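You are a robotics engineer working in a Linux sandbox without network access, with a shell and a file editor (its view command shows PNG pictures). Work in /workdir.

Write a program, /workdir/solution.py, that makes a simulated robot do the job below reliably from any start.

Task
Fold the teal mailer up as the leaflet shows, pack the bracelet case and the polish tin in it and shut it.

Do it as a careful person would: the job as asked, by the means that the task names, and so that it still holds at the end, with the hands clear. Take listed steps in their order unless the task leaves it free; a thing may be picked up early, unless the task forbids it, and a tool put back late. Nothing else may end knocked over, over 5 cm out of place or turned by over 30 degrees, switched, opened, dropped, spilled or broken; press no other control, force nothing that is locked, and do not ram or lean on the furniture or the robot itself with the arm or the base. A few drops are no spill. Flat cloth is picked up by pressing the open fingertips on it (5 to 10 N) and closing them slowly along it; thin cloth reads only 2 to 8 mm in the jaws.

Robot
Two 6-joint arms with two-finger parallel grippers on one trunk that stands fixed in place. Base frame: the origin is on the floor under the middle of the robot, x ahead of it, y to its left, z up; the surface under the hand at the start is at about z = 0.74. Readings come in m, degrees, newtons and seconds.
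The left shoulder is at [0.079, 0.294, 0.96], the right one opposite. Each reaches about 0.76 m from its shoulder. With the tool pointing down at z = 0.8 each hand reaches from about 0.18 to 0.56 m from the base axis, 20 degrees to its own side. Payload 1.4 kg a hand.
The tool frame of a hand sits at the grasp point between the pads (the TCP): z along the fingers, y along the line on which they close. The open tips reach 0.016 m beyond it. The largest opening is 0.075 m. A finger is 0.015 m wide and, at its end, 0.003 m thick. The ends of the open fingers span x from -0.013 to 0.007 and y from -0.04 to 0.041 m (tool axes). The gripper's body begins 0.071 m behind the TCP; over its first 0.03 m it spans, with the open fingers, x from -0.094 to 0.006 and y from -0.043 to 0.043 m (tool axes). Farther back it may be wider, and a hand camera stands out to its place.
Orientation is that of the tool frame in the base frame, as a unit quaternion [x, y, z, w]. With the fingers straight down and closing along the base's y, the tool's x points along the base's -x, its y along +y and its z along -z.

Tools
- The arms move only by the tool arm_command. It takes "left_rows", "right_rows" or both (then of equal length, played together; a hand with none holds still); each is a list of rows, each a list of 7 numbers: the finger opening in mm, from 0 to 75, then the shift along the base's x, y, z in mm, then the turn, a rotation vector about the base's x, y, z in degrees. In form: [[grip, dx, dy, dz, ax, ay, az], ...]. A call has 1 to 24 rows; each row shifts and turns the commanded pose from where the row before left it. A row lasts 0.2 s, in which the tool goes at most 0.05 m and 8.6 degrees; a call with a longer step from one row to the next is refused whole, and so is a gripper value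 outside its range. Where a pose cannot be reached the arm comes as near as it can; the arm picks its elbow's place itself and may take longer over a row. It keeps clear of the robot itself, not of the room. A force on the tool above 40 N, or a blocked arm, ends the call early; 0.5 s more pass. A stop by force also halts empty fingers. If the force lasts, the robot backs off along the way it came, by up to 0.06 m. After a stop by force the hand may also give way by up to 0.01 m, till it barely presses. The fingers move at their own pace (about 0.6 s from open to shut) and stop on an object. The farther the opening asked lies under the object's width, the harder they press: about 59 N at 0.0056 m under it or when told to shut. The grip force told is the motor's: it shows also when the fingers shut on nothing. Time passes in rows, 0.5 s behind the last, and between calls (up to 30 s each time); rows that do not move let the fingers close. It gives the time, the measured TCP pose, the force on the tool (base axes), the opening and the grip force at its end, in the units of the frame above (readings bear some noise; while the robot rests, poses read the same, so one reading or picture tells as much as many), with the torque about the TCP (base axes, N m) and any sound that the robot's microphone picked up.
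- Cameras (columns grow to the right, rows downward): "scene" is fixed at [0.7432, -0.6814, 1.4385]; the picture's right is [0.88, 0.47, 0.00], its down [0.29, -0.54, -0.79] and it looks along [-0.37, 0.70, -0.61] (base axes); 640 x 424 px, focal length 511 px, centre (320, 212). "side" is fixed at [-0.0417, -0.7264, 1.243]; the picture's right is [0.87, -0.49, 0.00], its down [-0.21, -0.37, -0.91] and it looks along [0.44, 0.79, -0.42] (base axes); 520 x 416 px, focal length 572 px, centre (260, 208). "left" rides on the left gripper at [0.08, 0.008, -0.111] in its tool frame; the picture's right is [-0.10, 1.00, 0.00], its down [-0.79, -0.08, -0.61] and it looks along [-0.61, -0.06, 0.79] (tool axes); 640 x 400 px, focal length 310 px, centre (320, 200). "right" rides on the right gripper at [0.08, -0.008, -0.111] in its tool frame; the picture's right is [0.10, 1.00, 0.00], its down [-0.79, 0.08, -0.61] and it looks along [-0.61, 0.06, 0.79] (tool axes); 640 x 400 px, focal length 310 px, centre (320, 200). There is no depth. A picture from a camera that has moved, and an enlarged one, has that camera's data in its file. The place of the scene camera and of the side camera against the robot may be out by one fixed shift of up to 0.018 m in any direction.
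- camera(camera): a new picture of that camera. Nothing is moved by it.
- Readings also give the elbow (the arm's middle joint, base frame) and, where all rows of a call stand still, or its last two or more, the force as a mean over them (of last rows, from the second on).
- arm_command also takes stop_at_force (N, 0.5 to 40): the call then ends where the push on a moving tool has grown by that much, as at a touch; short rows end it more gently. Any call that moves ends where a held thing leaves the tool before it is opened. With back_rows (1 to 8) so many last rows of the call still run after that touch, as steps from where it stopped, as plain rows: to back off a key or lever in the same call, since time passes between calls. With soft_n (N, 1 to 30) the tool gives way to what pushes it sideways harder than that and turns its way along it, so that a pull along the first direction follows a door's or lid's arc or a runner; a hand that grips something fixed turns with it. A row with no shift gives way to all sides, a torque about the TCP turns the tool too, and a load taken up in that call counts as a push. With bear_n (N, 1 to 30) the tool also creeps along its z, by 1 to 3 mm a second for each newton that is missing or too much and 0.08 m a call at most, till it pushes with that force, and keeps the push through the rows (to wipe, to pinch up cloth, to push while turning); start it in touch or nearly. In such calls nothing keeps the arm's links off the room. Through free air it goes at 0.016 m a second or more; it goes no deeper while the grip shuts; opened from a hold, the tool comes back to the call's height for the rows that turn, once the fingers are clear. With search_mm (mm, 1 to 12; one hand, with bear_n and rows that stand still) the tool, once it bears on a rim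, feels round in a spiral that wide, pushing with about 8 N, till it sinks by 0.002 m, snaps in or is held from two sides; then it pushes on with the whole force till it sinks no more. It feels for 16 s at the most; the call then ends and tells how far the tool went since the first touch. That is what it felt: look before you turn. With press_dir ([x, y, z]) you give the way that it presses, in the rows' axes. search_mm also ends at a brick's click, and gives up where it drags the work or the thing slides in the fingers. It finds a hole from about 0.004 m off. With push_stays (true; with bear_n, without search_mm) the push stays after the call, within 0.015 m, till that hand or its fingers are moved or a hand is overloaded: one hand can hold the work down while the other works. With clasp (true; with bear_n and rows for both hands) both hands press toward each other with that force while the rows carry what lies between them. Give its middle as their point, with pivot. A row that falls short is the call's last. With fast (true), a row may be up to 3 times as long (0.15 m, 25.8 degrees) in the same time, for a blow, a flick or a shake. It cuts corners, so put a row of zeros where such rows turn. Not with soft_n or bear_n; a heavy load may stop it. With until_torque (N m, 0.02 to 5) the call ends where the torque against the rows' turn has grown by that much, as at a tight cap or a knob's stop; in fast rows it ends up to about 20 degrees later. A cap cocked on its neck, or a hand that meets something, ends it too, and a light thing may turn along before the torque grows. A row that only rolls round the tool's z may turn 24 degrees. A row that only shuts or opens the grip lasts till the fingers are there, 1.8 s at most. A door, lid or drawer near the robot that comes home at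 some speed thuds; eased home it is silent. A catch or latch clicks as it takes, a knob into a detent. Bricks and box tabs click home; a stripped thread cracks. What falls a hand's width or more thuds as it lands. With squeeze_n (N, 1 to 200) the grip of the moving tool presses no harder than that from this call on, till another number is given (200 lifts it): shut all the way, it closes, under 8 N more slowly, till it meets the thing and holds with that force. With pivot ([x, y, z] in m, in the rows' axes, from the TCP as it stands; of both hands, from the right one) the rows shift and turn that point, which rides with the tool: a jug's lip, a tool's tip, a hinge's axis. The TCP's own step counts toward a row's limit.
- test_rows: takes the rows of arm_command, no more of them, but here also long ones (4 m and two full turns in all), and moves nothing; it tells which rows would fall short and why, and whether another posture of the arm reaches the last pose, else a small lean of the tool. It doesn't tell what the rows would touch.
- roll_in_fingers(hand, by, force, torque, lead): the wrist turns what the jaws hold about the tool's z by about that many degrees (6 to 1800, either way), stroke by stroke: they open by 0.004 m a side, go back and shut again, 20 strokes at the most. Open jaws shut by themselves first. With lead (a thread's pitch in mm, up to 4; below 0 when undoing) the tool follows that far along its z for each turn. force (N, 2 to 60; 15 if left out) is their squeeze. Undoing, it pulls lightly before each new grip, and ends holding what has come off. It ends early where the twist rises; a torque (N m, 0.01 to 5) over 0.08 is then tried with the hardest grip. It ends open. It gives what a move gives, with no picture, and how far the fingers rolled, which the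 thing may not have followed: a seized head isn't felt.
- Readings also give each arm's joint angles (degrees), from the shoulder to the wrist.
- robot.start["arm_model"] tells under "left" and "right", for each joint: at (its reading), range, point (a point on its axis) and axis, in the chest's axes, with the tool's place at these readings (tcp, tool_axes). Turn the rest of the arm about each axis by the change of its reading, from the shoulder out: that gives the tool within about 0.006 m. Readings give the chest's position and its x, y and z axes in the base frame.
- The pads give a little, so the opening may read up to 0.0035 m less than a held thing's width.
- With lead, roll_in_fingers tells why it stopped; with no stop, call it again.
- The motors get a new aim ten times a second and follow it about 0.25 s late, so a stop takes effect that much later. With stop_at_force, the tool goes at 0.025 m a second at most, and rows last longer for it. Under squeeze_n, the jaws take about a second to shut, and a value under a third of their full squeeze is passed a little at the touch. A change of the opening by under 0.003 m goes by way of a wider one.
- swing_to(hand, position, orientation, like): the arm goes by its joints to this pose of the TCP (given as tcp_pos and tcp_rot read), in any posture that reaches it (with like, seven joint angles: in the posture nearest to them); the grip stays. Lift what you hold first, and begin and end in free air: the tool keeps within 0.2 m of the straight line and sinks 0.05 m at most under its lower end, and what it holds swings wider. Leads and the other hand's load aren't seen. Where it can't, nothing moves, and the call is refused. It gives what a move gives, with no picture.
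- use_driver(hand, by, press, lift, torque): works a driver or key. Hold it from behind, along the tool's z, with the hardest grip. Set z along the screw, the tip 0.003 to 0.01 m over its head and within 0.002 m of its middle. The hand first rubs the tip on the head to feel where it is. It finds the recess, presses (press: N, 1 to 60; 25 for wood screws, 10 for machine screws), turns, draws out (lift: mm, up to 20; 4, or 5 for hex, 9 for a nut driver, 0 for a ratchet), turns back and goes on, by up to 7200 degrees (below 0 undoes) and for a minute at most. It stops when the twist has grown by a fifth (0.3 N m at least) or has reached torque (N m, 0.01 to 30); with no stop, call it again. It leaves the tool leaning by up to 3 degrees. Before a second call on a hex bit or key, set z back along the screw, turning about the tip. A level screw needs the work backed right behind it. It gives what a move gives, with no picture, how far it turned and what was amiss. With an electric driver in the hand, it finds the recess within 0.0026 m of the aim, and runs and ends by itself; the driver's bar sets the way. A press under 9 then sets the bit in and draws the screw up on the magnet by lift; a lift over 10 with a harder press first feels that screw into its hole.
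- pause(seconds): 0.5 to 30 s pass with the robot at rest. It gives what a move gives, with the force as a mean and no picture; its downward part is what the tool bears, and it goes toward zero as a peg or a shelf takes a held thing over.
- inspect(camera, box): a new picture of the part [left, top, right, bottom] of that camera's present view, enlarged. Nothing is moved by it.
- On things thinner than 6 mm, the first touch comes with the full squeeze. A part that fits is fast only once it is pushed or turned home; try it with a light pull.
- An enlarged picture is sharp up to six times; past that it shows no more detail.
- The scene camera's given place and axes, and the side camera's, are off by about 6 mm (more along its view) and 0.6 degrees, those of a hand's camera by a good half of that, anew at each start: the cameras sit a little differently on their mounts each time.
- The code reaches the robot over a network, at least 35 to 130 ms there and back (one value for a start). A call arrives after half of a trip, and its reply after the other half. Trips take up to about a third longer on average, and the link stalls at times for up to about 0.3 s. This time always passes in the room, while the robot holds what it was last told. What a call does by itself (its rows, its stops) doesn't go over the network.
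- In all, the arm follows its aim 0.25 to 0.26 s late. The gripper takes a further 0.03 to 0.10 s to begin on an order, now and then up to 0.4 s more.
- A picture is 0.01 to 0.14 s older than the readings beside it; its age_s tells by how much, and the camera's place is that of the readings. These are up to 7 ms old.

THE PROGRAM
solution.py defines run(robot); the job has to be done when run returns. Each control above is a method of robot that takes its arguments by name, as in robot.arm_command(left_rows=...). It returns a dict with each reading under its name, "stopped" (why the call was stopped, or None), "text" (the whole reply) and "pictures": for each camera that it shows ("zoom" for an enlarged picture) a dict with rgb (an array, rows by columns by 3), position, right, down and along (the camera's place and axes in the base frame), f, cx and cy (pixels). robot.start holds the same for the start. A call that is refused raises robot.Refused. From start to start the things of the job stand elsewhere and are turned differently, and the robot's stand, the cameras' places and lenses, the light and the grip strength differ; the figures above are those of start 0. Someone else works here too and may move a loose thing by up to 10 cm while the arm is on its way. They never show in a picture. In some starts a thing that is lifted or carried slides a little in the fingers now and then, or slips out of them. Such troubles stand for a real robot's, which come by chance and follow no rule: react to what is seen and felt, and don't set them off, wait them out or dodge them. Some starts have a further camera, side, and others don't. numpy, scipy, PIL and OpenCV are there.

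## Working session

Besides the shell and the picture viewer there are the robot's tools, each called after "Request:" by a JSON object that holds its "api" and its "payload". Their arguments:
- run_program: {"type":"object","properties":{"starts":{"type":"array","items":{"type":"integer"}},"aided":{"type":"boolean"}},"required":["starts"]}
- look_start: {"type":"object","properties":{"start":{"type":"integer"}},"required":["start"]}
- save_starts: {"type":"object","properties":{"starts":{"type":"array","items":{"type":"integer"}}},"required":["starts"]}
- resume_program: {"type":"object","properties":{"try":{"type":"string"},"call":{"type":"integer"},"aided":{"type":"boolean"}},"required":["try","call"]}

Start 0 reads:
time: 0.0
left_tcp_pos: [0.3436, 0.1945, 0.9507]
left_tcp_rot: [0.001, 1.0, 0.002, 0.001]
left_wrist_force: [0.3, -0.1, 0.1]
left_wrist_torque: [0.01, -0.03, -0.01]
left_width: 0.0748
left_grasp_force: 0.1
left_joint angles: [18.0, 16.0, 0.0, 92.9, 71.1, 90.2, 17.9]
left_elbow: [0.1497, 0.2718, 1.2134]
right_tcp_pos: [0.2725, -0.4459, 0.9734]
right_tcp_rot: [0.001, 1.0, -0.007, 0.001]
right_wrist_force: [0.0, -0.7, -0.1]
right_wrist_torque: [-0.04, 0.01, 0.03]
right_width: 0.075
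right_grasp_force: 0.2
right_joint angles: [-29.3, 4.6, 0.0, 101.3, 73.7, 90.7, -29.1]
right_elbow: [0.0965, -0.3201, 1.2251]
chest position: [-0.0001, 0.0001, 0.9601]
chest axes: [[1.0, 0.0004, 0.0], [-0.0004, 1.0, 0.0], [0.0, 0.0, 1.0]]
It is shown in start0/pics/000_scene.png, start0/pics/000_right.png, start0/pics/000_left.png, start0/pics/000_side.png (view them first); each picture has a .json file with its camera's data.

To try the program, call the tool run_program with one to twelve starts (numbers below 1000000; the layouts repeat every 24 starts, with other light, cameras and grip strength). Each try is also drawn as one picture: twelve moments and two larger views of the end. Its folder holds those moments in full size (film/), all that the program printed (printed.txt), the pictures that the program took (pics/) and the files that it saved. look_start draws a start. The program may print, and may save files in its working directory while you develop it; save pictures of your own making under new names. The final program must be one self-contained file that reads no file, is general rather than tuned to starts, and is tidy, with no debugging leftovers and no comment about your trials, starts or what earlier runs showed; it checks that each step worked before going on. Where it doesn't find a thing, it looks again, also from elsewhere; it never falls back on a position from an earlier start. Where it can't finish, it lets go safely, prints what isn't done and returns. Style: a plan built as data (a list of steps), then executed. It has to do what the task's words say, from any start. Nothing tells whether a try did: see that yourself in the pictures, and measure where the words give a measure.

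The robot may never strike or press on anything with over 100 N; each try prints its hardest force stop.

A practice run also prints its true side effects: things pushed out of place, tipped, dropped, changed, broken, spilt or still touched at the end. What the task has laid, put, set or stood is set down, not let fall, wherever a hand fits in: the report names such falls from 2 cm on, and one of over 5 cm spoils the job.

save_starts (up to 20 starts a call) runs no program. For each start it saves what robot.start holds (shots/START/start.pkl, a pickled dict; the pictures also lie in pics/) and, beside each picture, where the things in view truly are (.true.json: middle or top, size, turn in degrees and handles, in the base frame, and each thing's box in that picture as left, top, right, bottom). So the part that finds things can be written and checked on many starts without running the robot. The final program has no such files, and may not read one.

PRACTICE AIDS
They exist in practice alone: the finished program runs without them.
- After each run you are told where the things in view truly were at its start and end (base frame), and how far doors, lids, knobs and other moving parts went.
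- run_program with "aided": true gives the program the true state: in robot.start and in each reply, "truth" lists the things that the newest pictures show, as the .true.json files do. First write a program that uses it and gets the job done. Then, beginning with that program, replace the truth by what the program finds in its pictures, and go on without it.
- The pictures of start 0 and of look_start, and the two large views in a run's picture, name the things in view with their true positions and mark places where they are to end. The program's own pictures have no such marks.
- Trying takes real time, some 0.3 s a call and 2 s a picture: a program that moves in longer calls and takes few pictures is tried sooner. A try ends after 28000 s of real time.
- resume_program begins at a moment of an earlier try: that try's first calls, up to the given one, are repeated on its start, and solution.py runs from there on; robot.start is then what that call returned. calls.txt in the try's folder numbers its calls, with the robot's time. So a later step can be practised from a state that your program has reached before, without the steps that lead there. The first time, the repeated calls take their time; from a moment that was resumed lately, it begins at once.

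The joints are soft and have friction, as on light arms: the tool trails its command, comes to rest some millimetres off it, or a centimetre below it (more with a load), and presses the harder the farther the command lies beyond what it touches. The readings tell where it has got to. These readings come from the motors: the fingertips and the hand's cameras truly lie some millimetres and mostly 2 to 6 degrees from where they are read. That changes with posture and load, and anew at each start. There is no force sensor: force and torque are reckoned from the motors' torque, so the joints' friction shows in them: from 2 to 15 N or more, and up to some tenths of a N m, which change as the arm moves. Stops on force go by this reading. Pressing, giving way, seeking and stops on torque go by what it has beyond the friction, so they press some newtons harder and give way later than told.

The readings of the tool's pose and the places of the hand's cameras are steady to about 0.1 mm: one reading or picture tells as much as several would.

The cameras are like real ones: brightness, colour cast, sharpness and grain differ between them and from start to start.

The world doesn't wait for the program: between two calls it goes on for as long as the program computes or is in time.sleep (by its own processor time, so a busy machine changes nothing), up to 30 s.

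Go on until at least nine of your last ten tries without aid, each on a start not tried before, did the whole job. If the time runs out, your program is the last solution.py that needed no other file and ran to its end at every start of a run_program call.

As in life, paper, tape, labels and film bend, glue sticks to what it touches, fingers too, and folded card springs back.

```bash
cd /workdir; ls -laR . | head -50; cat start0/pics/*.json | head -100; nproc; free -g
```

```text
.:
total 16
drwxr-xr-x  4 agent agent 4096 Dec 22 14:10 .
drwxr-xr-x 22 root  root  4096 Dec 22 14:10 ..
drwxr-xr-x  2 agent agent 4096 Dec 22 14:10 pics
drwxr-xr-x  3 agent agent 4096 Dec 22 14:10 start0

./pics:
total 8
drwxr-xr-x 2 agent agent 4096 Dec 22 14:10 .
drwxr-xr-x 4 agent agent 4096 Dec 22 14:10 ..

./start0:
total 12
drwxr-xr-x 3 agent agent 4096 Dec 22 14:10 .
drwxr-xr-x 4 agent agent 4096 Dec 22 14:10 ..
drwxr-xr-x 2 agent agent 4096 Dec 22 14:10 pics

./start0/pics:
total 1524
drwxr-xr-x 2 agent agent   4096 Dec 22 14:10 .
drwxr-xr-x 3 agent agent   4096 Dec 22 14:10 ..
-rw-r--r-- 1 agent agent    198 Jan  1  1970 000_left.json
-rw-r--r-- 1 agent agent 326683 Jan  1  1970 000_left.png
-rw-r--r-- 1 agent agent    198 Jan  1  1970 000_right.json
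-rw-r--r-- 1 agent agent 374745 Jan  1  1970 000_right.png
-rw-r--r-- 1 agent agent    197 Jan  1  1970 000_scene.json
-rw-r--r-- 1 agent agent 476754 Jan  1  1970 000_scene.png
-rw-r--r-- 1 agent agent    198 Jan  1  1970 000_side.json
-rw-r--r-- 1 agent agent 349560 Jan  1  1970 000_side.png
{"position": [0.2621, 0.203, 1.0611], "right": [0.0988, 0.9951, 0.0035], "down": [0.7858, -0.0802, 0.6132], "along": [0.6104, -0.0578, -0.7899], "f": 309.5, "cx": 320.0, "cy": 200.0, "age_s": 0.051}{"position": [0.1907, -0.4522, 1.0829], "right": [-0.095, 0.9954, -0.0136], "down": [0.7865, 0.0834, 0.612], "along": [0.6103, 0.0474, -0.7908], "f": 309.5, "cx": 320.0, "cy": 200.0, "age_s": 0.053}{"position": [0.7432, -0.6814, 1.4385], "right": [0.8826, 0.4701, 0.0], "down": [0.2888, -0.5422, -0.7891], "along": [-0.371, 0.6965, -0.6143], "f": 510.9, "cx": 320.0, "cy": 212.0, "age_s": 0.033}{"position": [-0.0417, -0.7264, 1.243], "right": [0.8742, -0.4855, 0.0], "down": [-0.2057, -0.3703, -0.9058], "along": [0.4398, 0.7919, -0.4236], "f": 571.5, "cx": 260.0, "cy": 208.0, "age_s": 0.03}2
               total        used        free      shared  buff/cache   available
Mem:               3           0           3           0           0           3
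Swap:              0           0           0
```

View /workdir/start0/pics/000_scene.png

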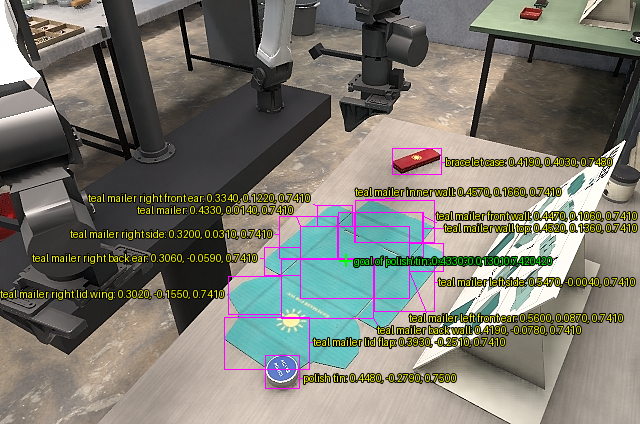

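View /workdir/start0/pics/000_right.png

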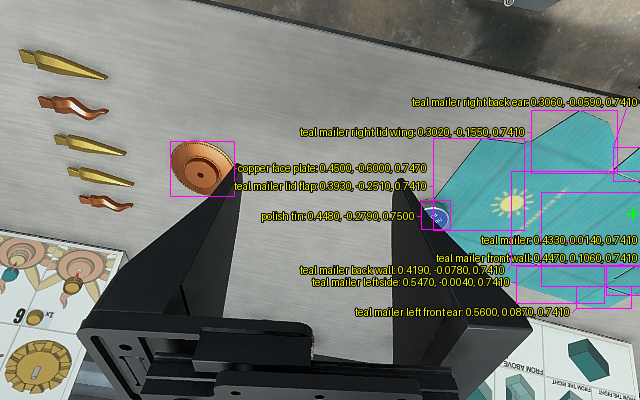

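View /workdir/start0/pics/000_left.png

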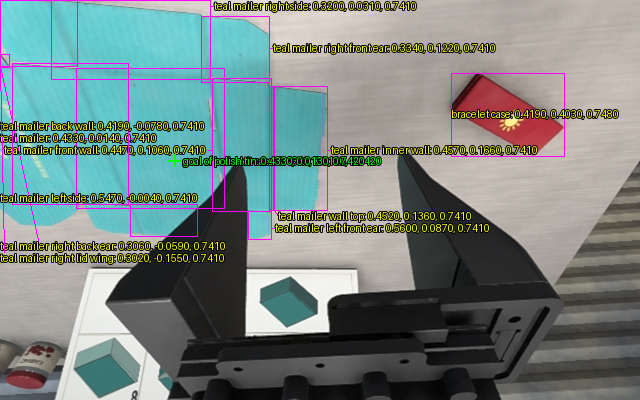

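View /workdir/start0/pics/000_side.png

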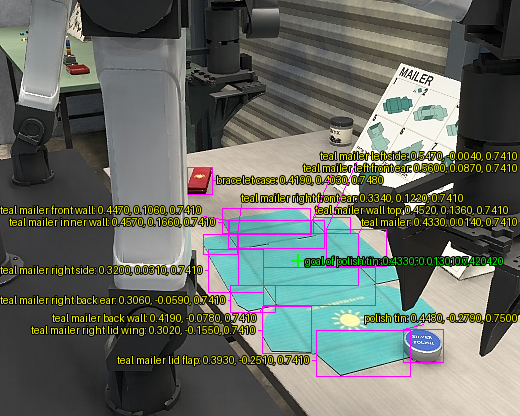

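Request:
{"api": "save_starts", "payload": {"starts": [0,1,2,3,4,5,6,7,8,9,10,11]}}

```text
shots/0: start.pkl, pics/000_scene.true.json, pics/000_right.true.json, pics/000_left.true.json, pics/000_side.true.json
shots/1: start.pkl, pics/000_scene.true.json, pics/000_right.true.json, pics/000_left.true.json, pics/000_side.true.json
shots/2: start.pkl, pics/000_scene.true.json, pics/000_right.true.json, pics/000_left.true.json, pics/000_side.true.json
shots/3: start.pkl, pics/000_scene.true.json, pics/000_right.true.json, pics/000_left.true.json, pics/000_side.true.json
shots/4: start.pkl, pics/000_scene.true.json, pics/000_right.true.json, pics/000_left.true.json, pics/000_side.true.json
shots/5: start.pkl, pics/000_scene.true.json, pics/000_right.true.json, pics/000_left.true.json, pics/000_side.true.json
shots/6: start.pkl, pics/000_scene.true.json, pics/000_right.true.json, pics/000_left.true.json, pics/000_side.true.json
shots/7: start.pkl, pics/000_scene.true.json, pics/000_right.true.json, pics/000_left.true.json, pics/000_side.true.json
shots/8: start.pkl, pics/000_scene.true.json, pics/000_right.true.json, pics/000_left.true.json, pics/000_side.true.json
shots/9: start.pkl, pics/000_scene.true.json, pics/000_right.true.json, pics/000_left.true.json, pics/000_side.true.json
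shots/10: start.pkl, pics/000_scene.true.json, pics/000_right.true.json, pics/000_left.true.json, pics/000_side.true.json
shots/11: start.pkl, pics/000_scene.true.json, pics/000_right.true.json, pics/000_left.true.json, pics/000_side.true.json
```

```bash
cd /workdir; ls -R shots | head -40; python3 -c "
import pickle
d=pickle.load(open('shots/0/start.pkl','rb'))
for k,v in d.items():
    if k=='pictures':
        for c,p in v.items(): print(c,{kk:(vv.shape if hasattr(vv,'shape') and kk=='rgb' else vv) for kk,vv in p.items()})
    else: print(k,repr(v))
"; cat shots/0/pics/*scene.true.json; python3 -V; pip list 2>/dev/null
```

```text
shots:
0
1
10
11
2
3
4
5
6
7
8
9

shots/0:
pics
start.pkl

shots/0/pics:
000_left.json
000_left.png
000_left.true.json
000_right.json
000_right.png
000_right.true.json
000_scene.json
000_scene.png
000_scene.true.json
000_side.json
000_side.png
000_side.true.json

shots/1:
pics
start.pkl

shots/1/pics:
000_left.json
000_left.png
000_left.true.json
stopped None
text 'time: 0.0\nleft_tcp_pos: [0.3436, 0.1945, 0.9507]\nleft_tcp_rot: [0.001, 1.0, 0.002, 0.001]\nleft_wrist_force: [0.3, -0.1, 0.1]\nleft_wrist_torque: [0.01, -0.03, -0.01]\nleft_width: 0.0748\nleft_grasp_force: 0.1\nleft_joint angles: [18.0, 16.0, 0.0, 92.9, 71.1, 90.2, 17.9]\nleft_elbow: [0.1497, 0.2718, 1.2134]\nright_tcp_pos: [0.2725, -0.4459, 0.9734]\nright_tcp_rot: [0.001, 1.0, -0.007, 0.001]\nright_wrist_force: [0.0, -0.7, -0.1]\nright_wrist_torque: [-0.04, 0.01, 0.03]\nright_width: 0.075\nright_grasp_force: 0.2\nright_joint angles: [-29.3, 4.6, 0.0, 101.3, 73.7, 90.7, -29.1]\nright_elbow: [0.0965, -0.3201, 1.2251]\nchest position: [-0.0001, 0.0001, 0.9601]\nchest axes: [[1.0, 0.0004, 0.0], [-0.0004, 1.0, 0.0], [0.0, 0.0, 1.0]]'
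time 0.0
left_tcp_pos [0.3436, 0.1945, 0.9507]
left_tcp_rot [0.001, 1.0, 0.002, 0.001]
left_wrist_force [0.3, -0.1, 0.1]
left_wrist_torque [0.01, -0.03, -0.01]
left_width 0.0748
left_grasp_force 0.1
left_joint angles [18.0, 16.0, 0.0, 92.9, 71.1, 90.2, 17.9]
left_elbow [0.1497, 0.2718, 1.2134]
right_tcp_pos [0.2725, -0.4459, 0.9734]
right_tcp_rot [0.001, 1.0, -0.007, 0.001]
right_wrist_force [0.0, -0.7, -0.1]
right_wrist_torque [-0.04, 0.01, 0.03]
right_width 0.075
right_grasp_force 0.2
right_joint angles [-29.3, 4.6, 0.0, 101.3, 73.7, 90.7, -29.1]
right_elbow [0.0965, -0.3201, 1.2251]
chest position [-0.0001, 0.0001, 0.9601]
chest axes [[1.0, 0.0004, 0.0], [-0.0004, 1.0, 0.0], [0.0, 0.0, 1.0]]
scene {'position': array([ 0.7432, -0.6814,  1.4385]), 'right': array([0.8826, 0.4701, 0.    ]), 'down': array([ 0.2888, -0.5422, -0.7891]), 'along': array([-0.371 ,  0.6965, -0.6143]), 'f': 510.9, 'cx': 320.0, 'cy': 212.0, 'age_s': 0.033, 'rgb': (424, 640, 3)}
right {'position': array([ 0.1907, -0.4522,  1.0829]), 'right': array([-0.095 ,  0.9954, -0.0136]), 'down': array([0.7865, 0.0834, 0.612 ]), 'along': array([ 0.6103,  0.0474, -0.7908]), 'f': 309.5, 'cx': 320.0, 'cy': 200.0, 'age_s': 0.053, 'rgb': (400, 640, 3)}
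left {'position': array([0.2621, 0.203 , 1.0611]), 'right': array([0.0988, 0.9951, 0.0035]), 'down': array([ 0.7858, -0.0802,  0.6132]), 'along': array([ 0.6104, -0.0578, -0.7899]), 'f': 309.5, 'cx': 320.0, 'cy': 200.0, 'age_s': 0.051, 'rgb': (400, 640, 3)}
side {'position': array([-0.0417, -0.7264,  1.243 ]), 'right': array([ 0.8742, -0.4855,  0.    ]), 'down': array([-0.2057, -0.3703, -0.9058]), 'along': array([ 0.4398,  0.7919, -0.4236]), 'f': 571.5, 'cx': 260.0, 'cy': 208.0, 'age_s': 0.03, 'rgb': (416, 520, 3)}
arm_model {'left': {'at': [17.99, 16.03, 0.0, 92.89, 71.06, 90.21, 17.89], 'range': [[-148.0, 173.0], [-88.0, 118.0], [0.0, 0.0], [2.0, 175.0], [-88.0, 88.0], [2.0, 178.0], [-118.0, 118.0]], 'point': [[0.06, 0.3, -0.0409], [0.079, 0.2938, 0.0], [0.079, 0.2938, 0.0], [0.1484, 0.2713, 0.2537], [0.3873, 0.1937, 0.2311], [0.4249, 0.1815, 0.1571], [0.3874, 0.1938, 0.1218]], 'axis': [[0.0, 0.0, -1.0], [0.3089, 0.9511, 0.0], [0.0, 0.0, 0.0], [0.3089, 0.9511, 0.0], [0.3089, 0.9511, 0.0], [0.9511, -0.3089, 0.0003], [-0.0014, -0.0034, 1.0]], 'slides': [False, False, False, False, False, False, False], 'tcp': [0.3436, 0.1943, -0.0093], 'tool_axes': [[-1.0, 0.0017, -0.0014], [0.0017, 1.0, 0.0034], [0.0014, 0.0034, -1.0]]}, 'right': {'at': [-29.3, 4.58, 0.0, 101.3, 73.69, 90.65, -29.14], 'range': [[-148.0, 173.0], [-88.0, 118.0], [0.0, 0.0], [2.0, 175.0], [-88.0, 88.0], [2.0, 178.0], [-118.0, 118.0]], 'point': [[0.06, -0.3, -0.0409], [0.0775, -0.3098, 0.0], [0.0775, -0.3098, 0.0], [0.0959, -0.3201, 0.2632], [0.3157, -0.4434, 0.2538], [0.3506, -0.4631, 0.1801], [0.3162, -0.4442, 0.1445]], 'axis': [[0.0, 0.0, 1.0], [0.4894, 0.8721, 0.0], [0.0, 0.0, 0.0], [0.4894, 0.8721, 0.0], [0.4894, 0.8721, 0.0], [-0.872, 0.4894, -0.0075], [0.0009, -0.0136, -0.9999]], 'slides': [False, False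, False, False, False, False, False], 'tcp': [0.2723, -0.4459, 0.0135], 'tool_axes': [[-1.0, 0.0029, -0.001], [0.0029, 0.9999, -0.0136], [0.0009, -0.0136, -0.9999]]}}
{"time_s": 0.0, "things": [{"name": "teal mailer", "centre": [0.433, 0.014, 0.741], "size": [0.172, 0.129, 0.002], "yaw": 171.0, "tilt": 0, "foot_top_z": [0.74, 0.742], "box": [300, 226, 409, 298]}, {"name": "bracelet case", "centre": [0.419, 0.403, 0.748], "size": [0.125, 0.042, 0.017], "yaw": 59.0, "tilt": 0, "foot_top_z": [0.74, 0.757], "box": [392, 148, 441, 174]}, {"name": "teal mailer inside", "top": [0.433, 0.013, 0.742], "size": [0.146, 0.096], "yaw": 171.0}, {"name": "polish tin", "centre": [0.448, -0.279, 0.75], "size": [0.052, 0.052, 0.017], "yaw": -34.0, "tilt": 0, "foot_top_z": [0.742, 0.759], "box": [265, 355, 299, 388]}, {"name": "teal mailer right front ear", "centre": [0.334, 0.122, 0.741], "handles": [[0.342, 0.143, 0.741]], "moves": "turns", "axis": [0.99, -0.15, 0.0], "pivot": [0.329, 0.093, 0.741], "now": -0.0, "shut_open": [90.0, 0.0], "box": [317, 205, 352, 226]}, {"name": "teal mailer inner wall", "centre": [0.457, 0.166, 0.741], "handles": [[0.46, 0.186, 0.741]], "moves": "turns", "axis": [0.99, -0.15, 0.0], "pivot": [0.453, 0.139, 0.741], "now": -0.0, "shut_open": [90.0, 0.0], "box": [355, 200, 434, 242]}, {"name": "teal mailer wall top", "centre": [0.452, 0.136, 0.741], "moves": "turns", "axis": [0.99, -0.15, 0.0], "pivot": [0.452, 0.134, 0.741], "now": -0.0, "shut_open": [90.0, 0.0], "box": [354, 212, 422, 242]}, {"name": "teal mailer front wall", "centre": [0.447, 0.106, 0.741], "moves": "turns", "axis": [0.99, -0.15, 0.0], "pivot": [0.443, 0.078, 0.741], "now": -0.0, "shut_open": [90.0, 0.0], "box": [338, 212, 423, 258]}, {"name": "teal mailer right side", "centre": [0.32, 0.031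, 0.741], "moves": "turns", "axis": [0.15, 0.99, 0.0], "pivot": [0.348, 0.027, 0.741], "now": -0.0, "shut_open": [90.0, 0.0], "box": [279, 216, 337, 258]}, {"name": "teal mailer left front ear", "centre": [0.56, 0.087, 0.741], "handles": [[0.552, 0.111, 0.741]], "moves": "turns", "axis": [0.99, -0.15, 0.0], "pivot": [0.556, 0.058, 0.741], "now": -0.0, "shut_open": [90.0, 0.0], "box": [409, 243, 443, 271]}, {"name": "copper face plate", "centre": [0.45, -0.6, 0.747], "size": [0.09, 0.09, 0.014], "yaw": -90.0, "tilt": 0, "foot_top_z": [0.74, 0.753]}, {"name": "teal mailer right back ear", "centre": [0.306, -0.059, 0.741], "handles": [[0.307, -0.082, 0.741]], "moves": "turns", "axis": [-0.99, 0.15, 0.0], "pivot": [0.31, -0.03, 0.741], "now": 0.0, "shut_open": [90.0, 0.0], "box": [264, 247, 300, 275]}, {"name": "teal mailer lid flap", "centre": [0.393, -0.251, 0.741], "handles": [[0.39, -0.269, 0.741]], "moves": "turns", "axis": [-0.99, 0.15, 0.0], "pivot": [0.396, -0.227, 0.741], "now": -0.0, "shut_open": [90.0, 0.0], "box": [224, 317, 309, 369]}, {"name": "teal mailer back wall", "centre": [0.419, -0.078, 0.741], "moves": "turns", "axis": [-0.99, 0.15, 0.0], "pivot": [0.423, -0.05, 0.741], "now": -0.0, "shut_open": [90.0, 0.0], "box": [281, 259, 373, 318]}, {"name": "teal mailer left side", "centre": [0.547, -0.004, 0.741], "moves": "turns", "axis": [-0.15, -0.99, 0.0], "pivot": [0.518, 0.001, 0.741], "now": 0.0, "shut_open": [90.0, 0.0], "box": [374, 259, 434, 311]}, {"name": "teal mailer right lid wing", "centre": [0.302, -0.155, 0.741], "handles": [[0.28, -0.166, 0.741]], "moves": "turns", "axis": [0.15, 0.99, 0.0], "pivot": [0.324, -0.155, 0.741], "now": 0.0, "shut_open": [90.0, 0.0], "box": [228, 276, 281, 314]}]}Python 3.13.15
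```

```bash
cd /workdir; python3 -c "
import numpy, scipy, cv2, PIL; print(numpy.__version__, scipy.__version__, cv2.__version__, PIL.__version__)"
cat > montage.py <<'E'
import sys, cv2, numpy as np
def montage(files, out, cols=3, scale=1.0):
    ims=[cv2.imread(f) if isinstance(f,str) else f for f in files]
    h=max(i.shape[0] for i in ims); w=max(i.shape[1] for i in ims)
    rows=(len(ims)+cols-1)//cols
    M=np.zeros((rows*h,cols*w,3),np.uint8)
    for k,i in enumerate(ims):
        r,c=divmod(k,cols); M[r*h:r*h+i.shape[0],c*w:c*w+i.shape[1]]=i
        if isinstance(files[k],str):
            cv2.putText(M,'/'.join(files[k].split('/')[-3:]),(c*w+4,r*h+16),0,0.5,(0,255,255),1)
    if scale!=1: M=cv2.resize(M,None,fx=scale,fy=scale,interpolation=cv2.INTER_AREA if scale<1 else cv2.INTER_CUBIC)
    cv2.imwrite(out,M)
if __name__=='__main__':
    montage(sys.argv[4:],sys.argv[1],int(sys.argv[2]),float(sys.argv[3]))
E
python3 montage.py pics/m.png 3 1 shots/{0,1,2,3,4,5,6,7,8,9,10,11}/pics/000_scene.png
python3 - <<'E'
import json,glob
for s in range(12):
    T={}
    for f in glob.glob(f'shots/{s}/pics/*.true.json'):
        for t in json.load(open(f))['things']: T[t['name']]=t
    print(s)
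    for n,t in T.items():
        if 'size' in t: print('  ',n,t.get('centre',t.get('top')),t['size'],t['yaw'])
E
```

```text
2.3.5 1.16.1 4.12.0 12.3.0
0
   teal mailer [0.433, 0.014, 0.741] [0.172, 0.129, 0.002] 171.0
   bracelet case [0.419, 0.403, 0.748] [0.125, 0.042, 0.017] 59.0
   teal mailer inside [0.433, 0.013, 0.742] [0.146, 0.096] 171.0
   polish tin [0.448, -0.279, 0.75] [0.052, 0.052, 0.017] -34.0
   copper face plate [0.45, -0.6, 0.747] [0.09, 0.09, 0.014] -90.0
1
   teal mailer [0.475, -0.143, 0.741] [0.172, 0.129, 0.002] 146.0
   bracelet case [0.651, 0.157, 0.748] [0.125, 0.042, 0.017] -69.0
   teal mailer inside [0.474, -0.144, 0.742] [0.146, 0.096] 146.0
   polish tin [0.382, -0.392, 0.75] [0.052, 0.052, 0.017] 131.0
2
   teal mailer [0.498, 0.006, 0.741] [0.172, 0.129, 0.002] 172.0
   bracelet case [0.462, 0.305, 0.748] [0.125, 0.042, 0.017] 80.0
   teal mailer inside [0.497, 0.005, 0.742] [0.146, 0.096] 172.0
   polish tin [0.323, -0.316, 0.748] [0.052, 0.052, 0.017] -149.0
3
   teal mailer [0.488, -0.144, 0.741] [0.172, 0.129, 0.002] 168.0
   bracelet case [0.516, 0.311, 0.748] [0.125, 0.042, 0.017] -57.0
   teal mailer inside [0.488, -0.145, 0.742] [0.146, 0.096] 168.0
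   polish tin [0.368, -0.356, 0.75] [0.052, 0.052, 0.017] -71.0
4
   teal mailer [0.482, 0.081, 0.741] [0.172, 0.129, 0.002] 165.0
   bracelet case [0.533, 0.311, 0.75] [0.125, 0.042, 0.017] -148.0
   teal mailer inside [0.481, 0.08, 0.742] [0.146, 0.096] 165.0
   polish tin [0.366, -0.295, 0.748] [0.052, 0.052, 0.017] 25.0
5
   teal mailer [0.37, 0.046, 0.741] [0.172, 0.129, 0.002] -3.0
   bracelet case [0.614, 0.385, 0.748] [0.125, 0.042, 0.017] 66.0
   teal mailer inside [0.37, 0.047, 0.742] [0.146, 0.096] -3.0
   polish tin [0.549, -0.308, 0.748] [0.052, 0.052, 0.017] 100.0
6
   teal mailer [0.503, 0.014, 0.741] [0.172, 0.129, 0.002] 158.0
   bracelet case [0.576, 0.343, 0.748] [0.125, 0.042, 0.017] 15.0
   teal mailer inside [0.503, 0.013, 0.742] [0.146, 0.096] 158.0
   polish tin [0.442, -0.44, 0.748] [0.052, 0.052, 0.017] -177.0
7
   teal mailer [0.482, -0.027, 0.741] [0.172, 0.129, 0.002] 160.0
   bracelet case [0.528, 0.293, 0.748] [0.125, 0.042, 0.017] -37.0
   teal mailer inside [0.481, -0.028, 0.742] [0.146, 0.096] 160.0
   polish tin [0.57, -0.374, 0.748] [0.052, 0.052, 0.017] -124.0
   copper face plate [0.5, -0.7, 0.747] [0.09, 0.09, 0.014] -90.0
8
   teal mailer [0.421, 0.046, 0.741] [0.172, 0.129, 0.002] 167.0
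   bracelet case [0.548, 0.357, 0.748] [0.125, 0.042, 0.017] -2.0
   teal mailer inside [0.421, 0.045, 0.742] [0.146, 0.096] 167.0
   polish tin [0.363, -0.313, 0.748] [0.052, 0.052, 0.017] 94.0
9
   teal mailer [0.504, -0.074, 0.741] [0.172, 0.129, 0.002] 18.0
   bracelet case [0.656, 0.294, 0.748] [0.125, 0.042, 0.017] 42.0
   teal mailer inside [0.504, -0.072, 0.742] [0.146, 0.096] 18.0
   polish tin [0.496, -0.424, 0.748] [0.052, 0.052, 0.017] -58.0
   copper face plate [0.5, -0.65, 0.747] [0.09, 0.09, 0.014] -90.0
   straight brass ray [0.392, -0.797, 0.745] [0.087, 0.018, 0.01] 86.0
10
   teal mailer [0.444, 0.077, 0.741] [0.172, 0.129, 0.002] -164.0
   bracelet case [0.458, 0.427, 0.748] [0.125, 0.042, 0.017] -10.0
   teal mailer inside [0.444, 0.076, 0.742] [0.146, 0.096] -164.0
   polish tin [0.344, -0.245, 0.748] [0.052, 0.052, 0.017] -66.0
11
   teal mailer [0.44, 0.057, 0.741] [0.172, 0.129, 0.002] 152.0
   bracelet case [0.532, 0.421, 0.748] [0.125, 0.042, 0.017] 91.0
   teal mailer inside [0.439, 0.056, 0.742] [0.146, 0.096] 152.0
   polish tin [0.422, -0.312, 0.748] [0.052, 0.052, 0.017] -91.0
```

View /workdir/pics/m.png

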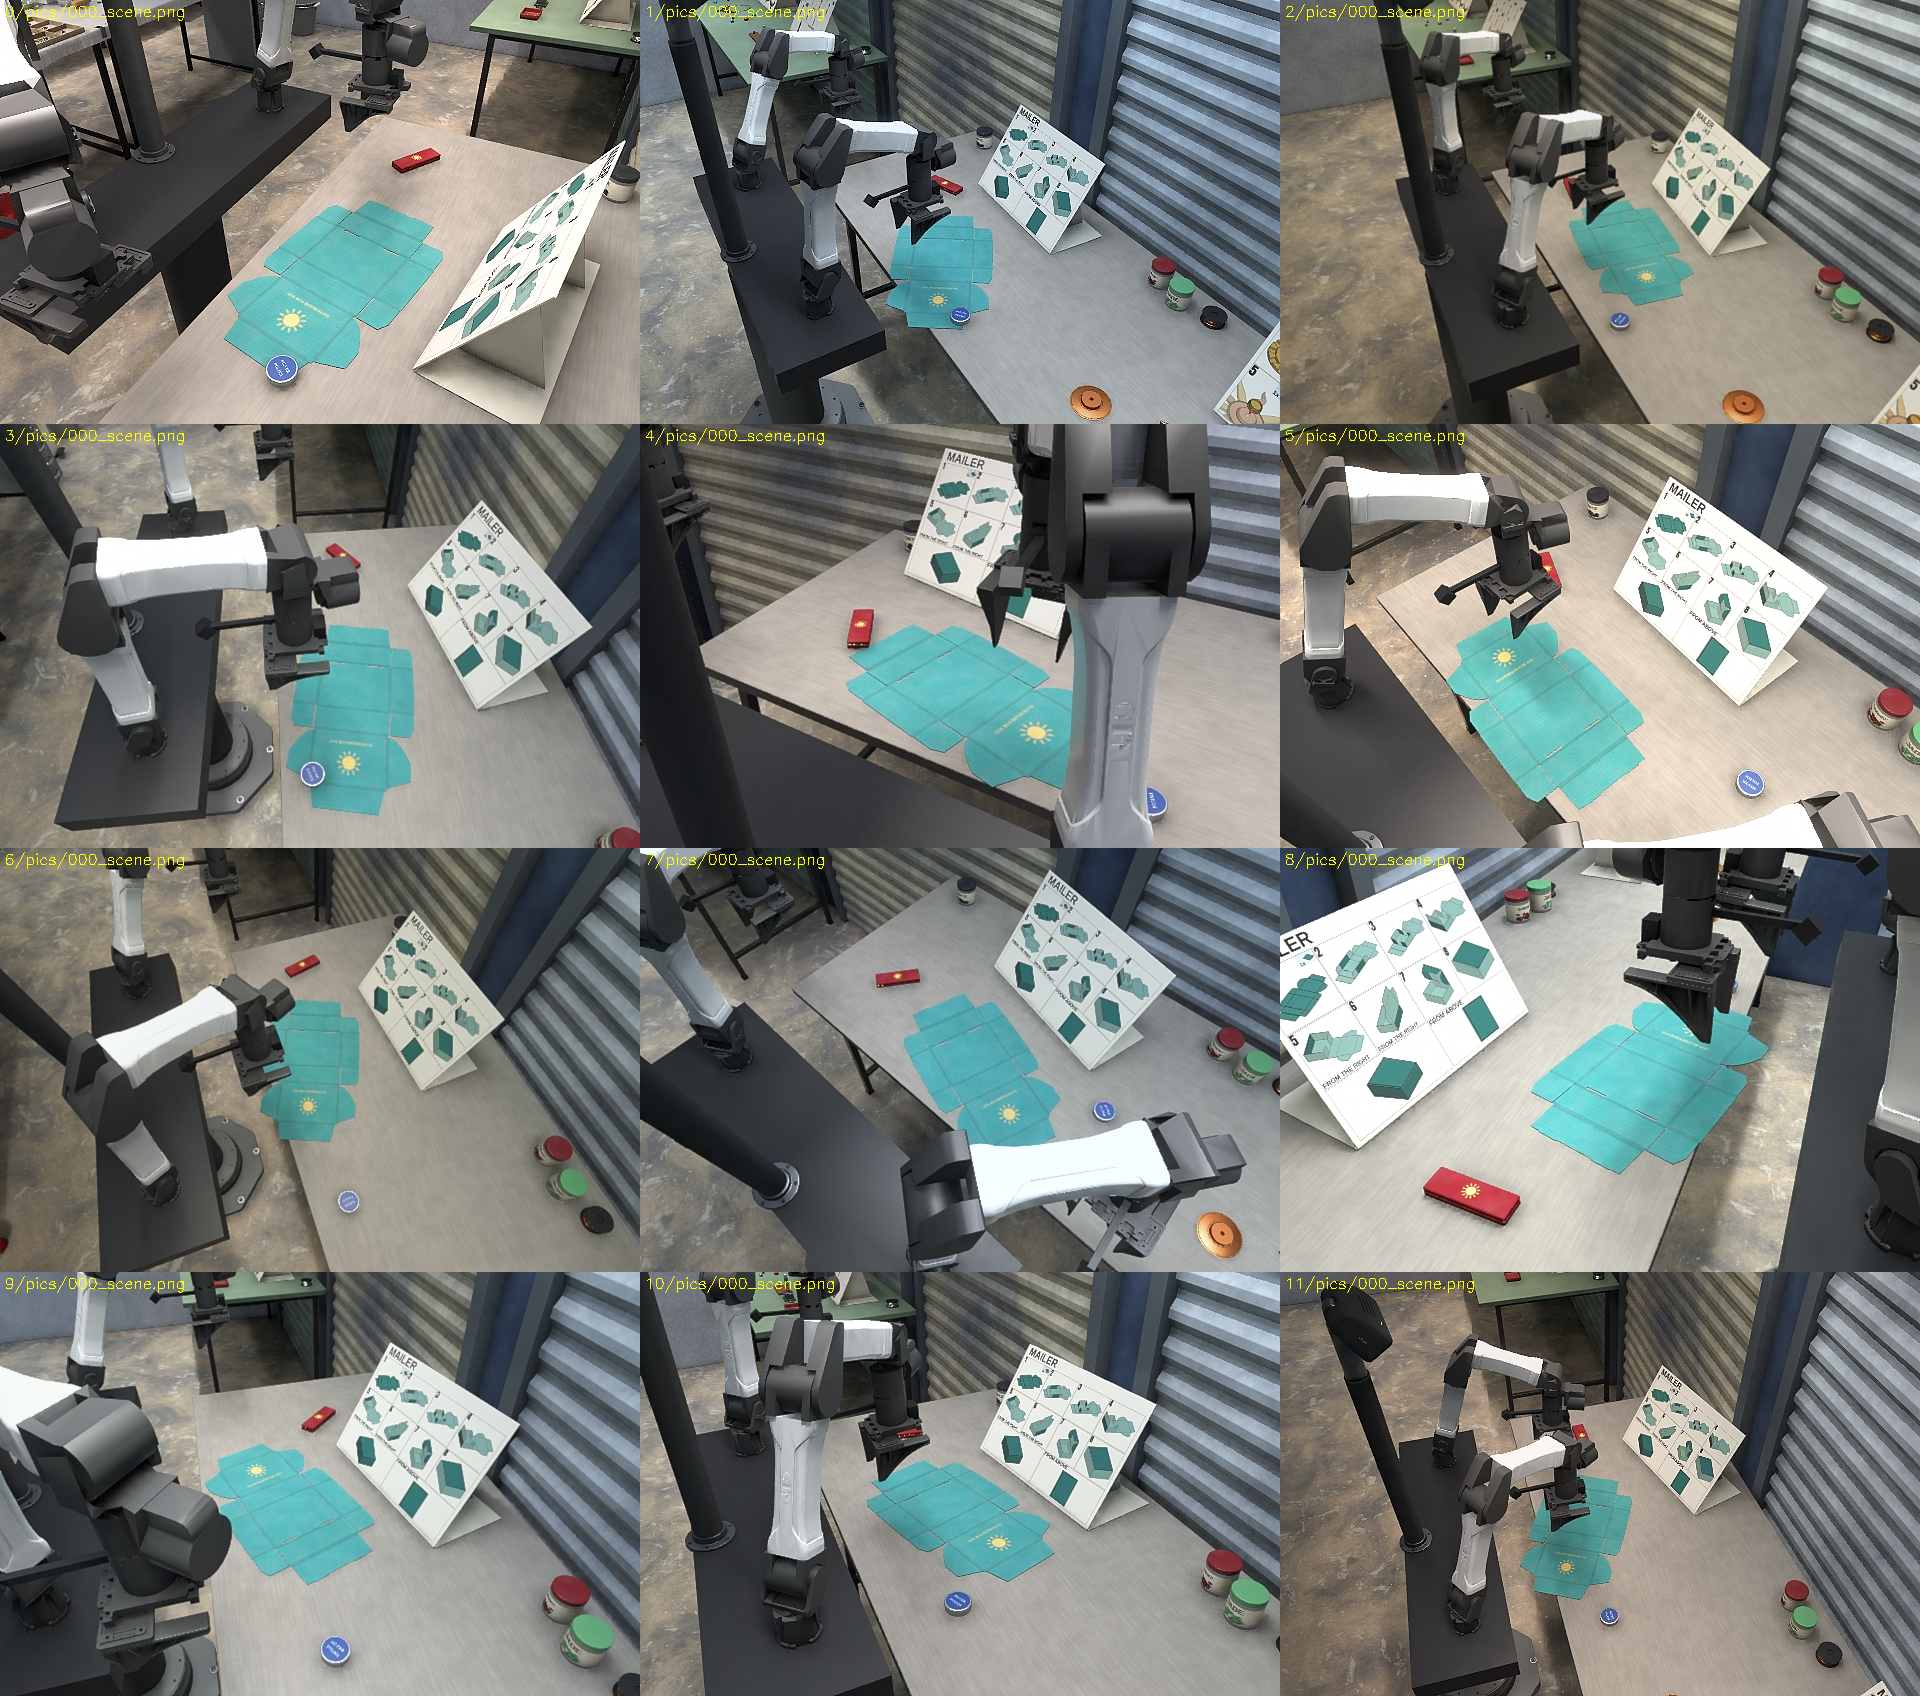

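Request:
{"api": "save_starts", "payload": {"starts": [12,13,14,15,16,17,18,19,20,21,22,23]}}

```text
shots/12: start.pkl, pics/000_scene.true.json, pics/000_right.true.json, pics/000_left.true.json, pics/000_side.true.json
shots/13: start.pkl, pics/000_scene.true.json, pics/000_right.true.json, pics/000_left.true.json, pics/000_side.true.json
shots/14: start.pkl, pics/000_scene.true.json, pics/000_right.true.json, pics/000_left.true.json, pics/000_side.true.json
shots/15: start.pkl, pics/000_scene.true.json, pics/000_right.true.json, pics/000_left.true.json, pics/000_side.true.json
shots/16: start.pkl, pics/000_scene.true.json, pics/000_right.true.json, pics/000_left.true.json, pics/000_side.true.json
shots/17: start.pkl, pics/000_scene.true.json, pics/000_right.true.json, pics/000_left.true.json, pics/000_side.true.json
shots/18: start.pkl, pics/000_scene.true.json, pics/000_right.true.json, pics/000_left.true.json, pics/000_side.true.json
shots/19: start.pkl, pics/000_scene.true.json, pics/000_right.true.json, pics/000_left.true.json, pics/000_side.true.json
shots/20: start.pkl, pics/000_scene.true.json, pics/000_right.true.json, pics/000_left.true.json, pics/000_side.true.json
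shots/21: start.pkl, pics/000_scene.true.json, pics/000_right.true.json, pics/000_left.true.json, pics/000_side.true.json
shots/22: start.pkl, pics/000_scene.true.json, pics/000_right.true.json, pics/000_left.true.json, pics/000_side.true.json
shots/23: start.pkl, pics/000_scene.true.json, pics/000_right.true.json, pics/000_left.true.json, pics/000_side.true.json
```

```bash
cd /workdir; python3 montage.py pics/m.png 3 1 shots/{12,13,14,15,16,17,18,19,20,21,22,23}/pics/000_scene.png
python3 - <<'E'
import json,glob
for s in range(12,24):
    T={}
    for f in glob.glob(f'shots/{s}/pics/*.true.json'):
        for t in json.load(open(f))['things']: T[t['name']]=t
    print(s)
    for n,t in T.items():
        if 'size' in t and 'inside' not in n: print('  ',n,t.get('centre',t.get('top')),t['size'],t['yaw'])
E
cat > solution.py <<'E'
import numpy as np
def run(robot):
    # leaflet zooms (start 5)
    for box in ([335,50,550,285],[350,60,450,160],[420,100,550,220],[335,120,450,230],[400,160,520,280]):
        r=robot.inspect(camera='scene',box=box)
        print(r['pictures']['zoom']['rgb'].shape)
    print(dir(robot))
E
```

```text
12
   teal mailer [0.465, -0.106, 0.741] [0.172, 0.129, 0.002] -22.0
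   bracelet case [0.559, 0.333, 0.748] [0.125, 0.042, 0.017] -121.0
   polish tin [0.396, -0.386, 0.748] [0.052, 0.052, 0.017] -83.0
13
   teal mailer [0.457, 0.171, 0.741] [0.172, 0.129, 0.002] 147.0
   bracelet case [0.523, 0.462, 0.748] [0.125, 0.042, 0.017] -21.0
   polish tin [0.417, -0.217, 0.748] [0.052, 0.052, 0.017] -151.0
14
   teal mailer [0.472, 0.066, 0.741] [0.172, 0.129, 0.002] -159.0
   bracelet case [0.441, 0.301, 0.748] [0.125, 0.042, 0.017] 9.0
   polish tin [0.437, -0.324, 0.748] [0.052, 0.052, 0.017] -73.0
15
   teal mailer [0.464, -0.172, 0.741] [0.172, 0.129, 0.002] 0.0
   bracelet case [0.431, 0.302, 0.748] [0.125, 0.042, 0.017] -16.0
   polish tin [0.495, -0.39, 0.748] [0.052, 0.052, 0.017] -136.0
   copper face plate [0.5, -0.7, 0.747] [0.09, 0.09, 0.014] -90.0
   straight brass ray [0.547, -0.847, 0.745] [0.087, 0.018, 0.01] 87.0
   wavy copper ray [0.441, -0.852, 0.745] [0.077, 0.023, 0.01] 89.0
16
   teal mailer [0.415, 0.028, 0.741] [0.172, 0.129, 0.002] 149.0
   bracelet case [0.403, 0.366, 0.748] [0.125, 0.042, 0.017] -160.0
   polish tin [0.492, -0.329, 0.748] [0.052, 0.052, 0.017] 142.0
17
   teal mailer [0.461, -0.088, 0.741] [0.172, 0.129, 0.002] 179.0
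   bracelet case [0.386, 0.277, 0.748] [0.125, 0.042, 0.017] -88.0
   polish tin [0.333, -0.488, 0.748] [0.052, 0.052, 0.017] -179.0
18
   teal mailer [0.34, 0.12, 0.741] [0.172, 0.129, 0.002] 167.0
   bracelet case [0.352, 0.353, 0.748] [0.125, 0.042, 0.017] 166.0
   polish tin [0.365, -0.271, 0.748] [0.052, 0.052, 0.017] -178.0
19
   teal mailer [0.336, -0.018, 0.741] [0.172, 0.129, 0.002] 28.0
   bracelet case [0.529, 0.441, 0.748] [0.125, 0.042, 0.017] -48.0
   polish tin [0.295, -0.328, 0.748] [0.052, 0.052, 0.017] 140.0
20
   teal mailer [0.469, 0.075, 0.741] [0.172, 0.129, 0.002] 174.0
   bracelet case [0.567, 0.364, 0.748] [0.125, 0.042, 0.017] 168.0
   polish tin [0.384, -0.29, 0.748] [0.052, 0.052, 0.017] 31.0
21
   teal mailer [0.383, -0.03, 0.741] [0.172, 0.129, 0.002] -144.0
   bracelet case [0.354, 0.333, 0.748] [0.125, 0.042, 0.017] -7.0
   polish tin [0.476, -0.294, 0.75] [0.052, 0.052, 0.017] 5.0
   copper face plate [0.4, -0.65, 0.747] [0.09, 0.09, 0.014] -90.0
22
   teal mailer [0.39, -0.061, 0.741] [0.172, 0.129, 0.002] -179.0
   bracelet case [0.285, 0.264, 0.748] [0.125, 0.042, 0.017] -115.0
   polish tin [0.242, -0.418, 0.748] [0.052, 0.052, 0.017] 7.0
23
   teal mailer [0.421, -0.035, 0.741] [0.172, 0.129, 0.002] 151.0
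   bracelet case [0.535, 0.297, 0.748] [0.125, 0.042, 0.017] -132.0
   polish tin [0.511, -0.408, 0.748] [0.052, 0.052, 0.017] 36.0
```

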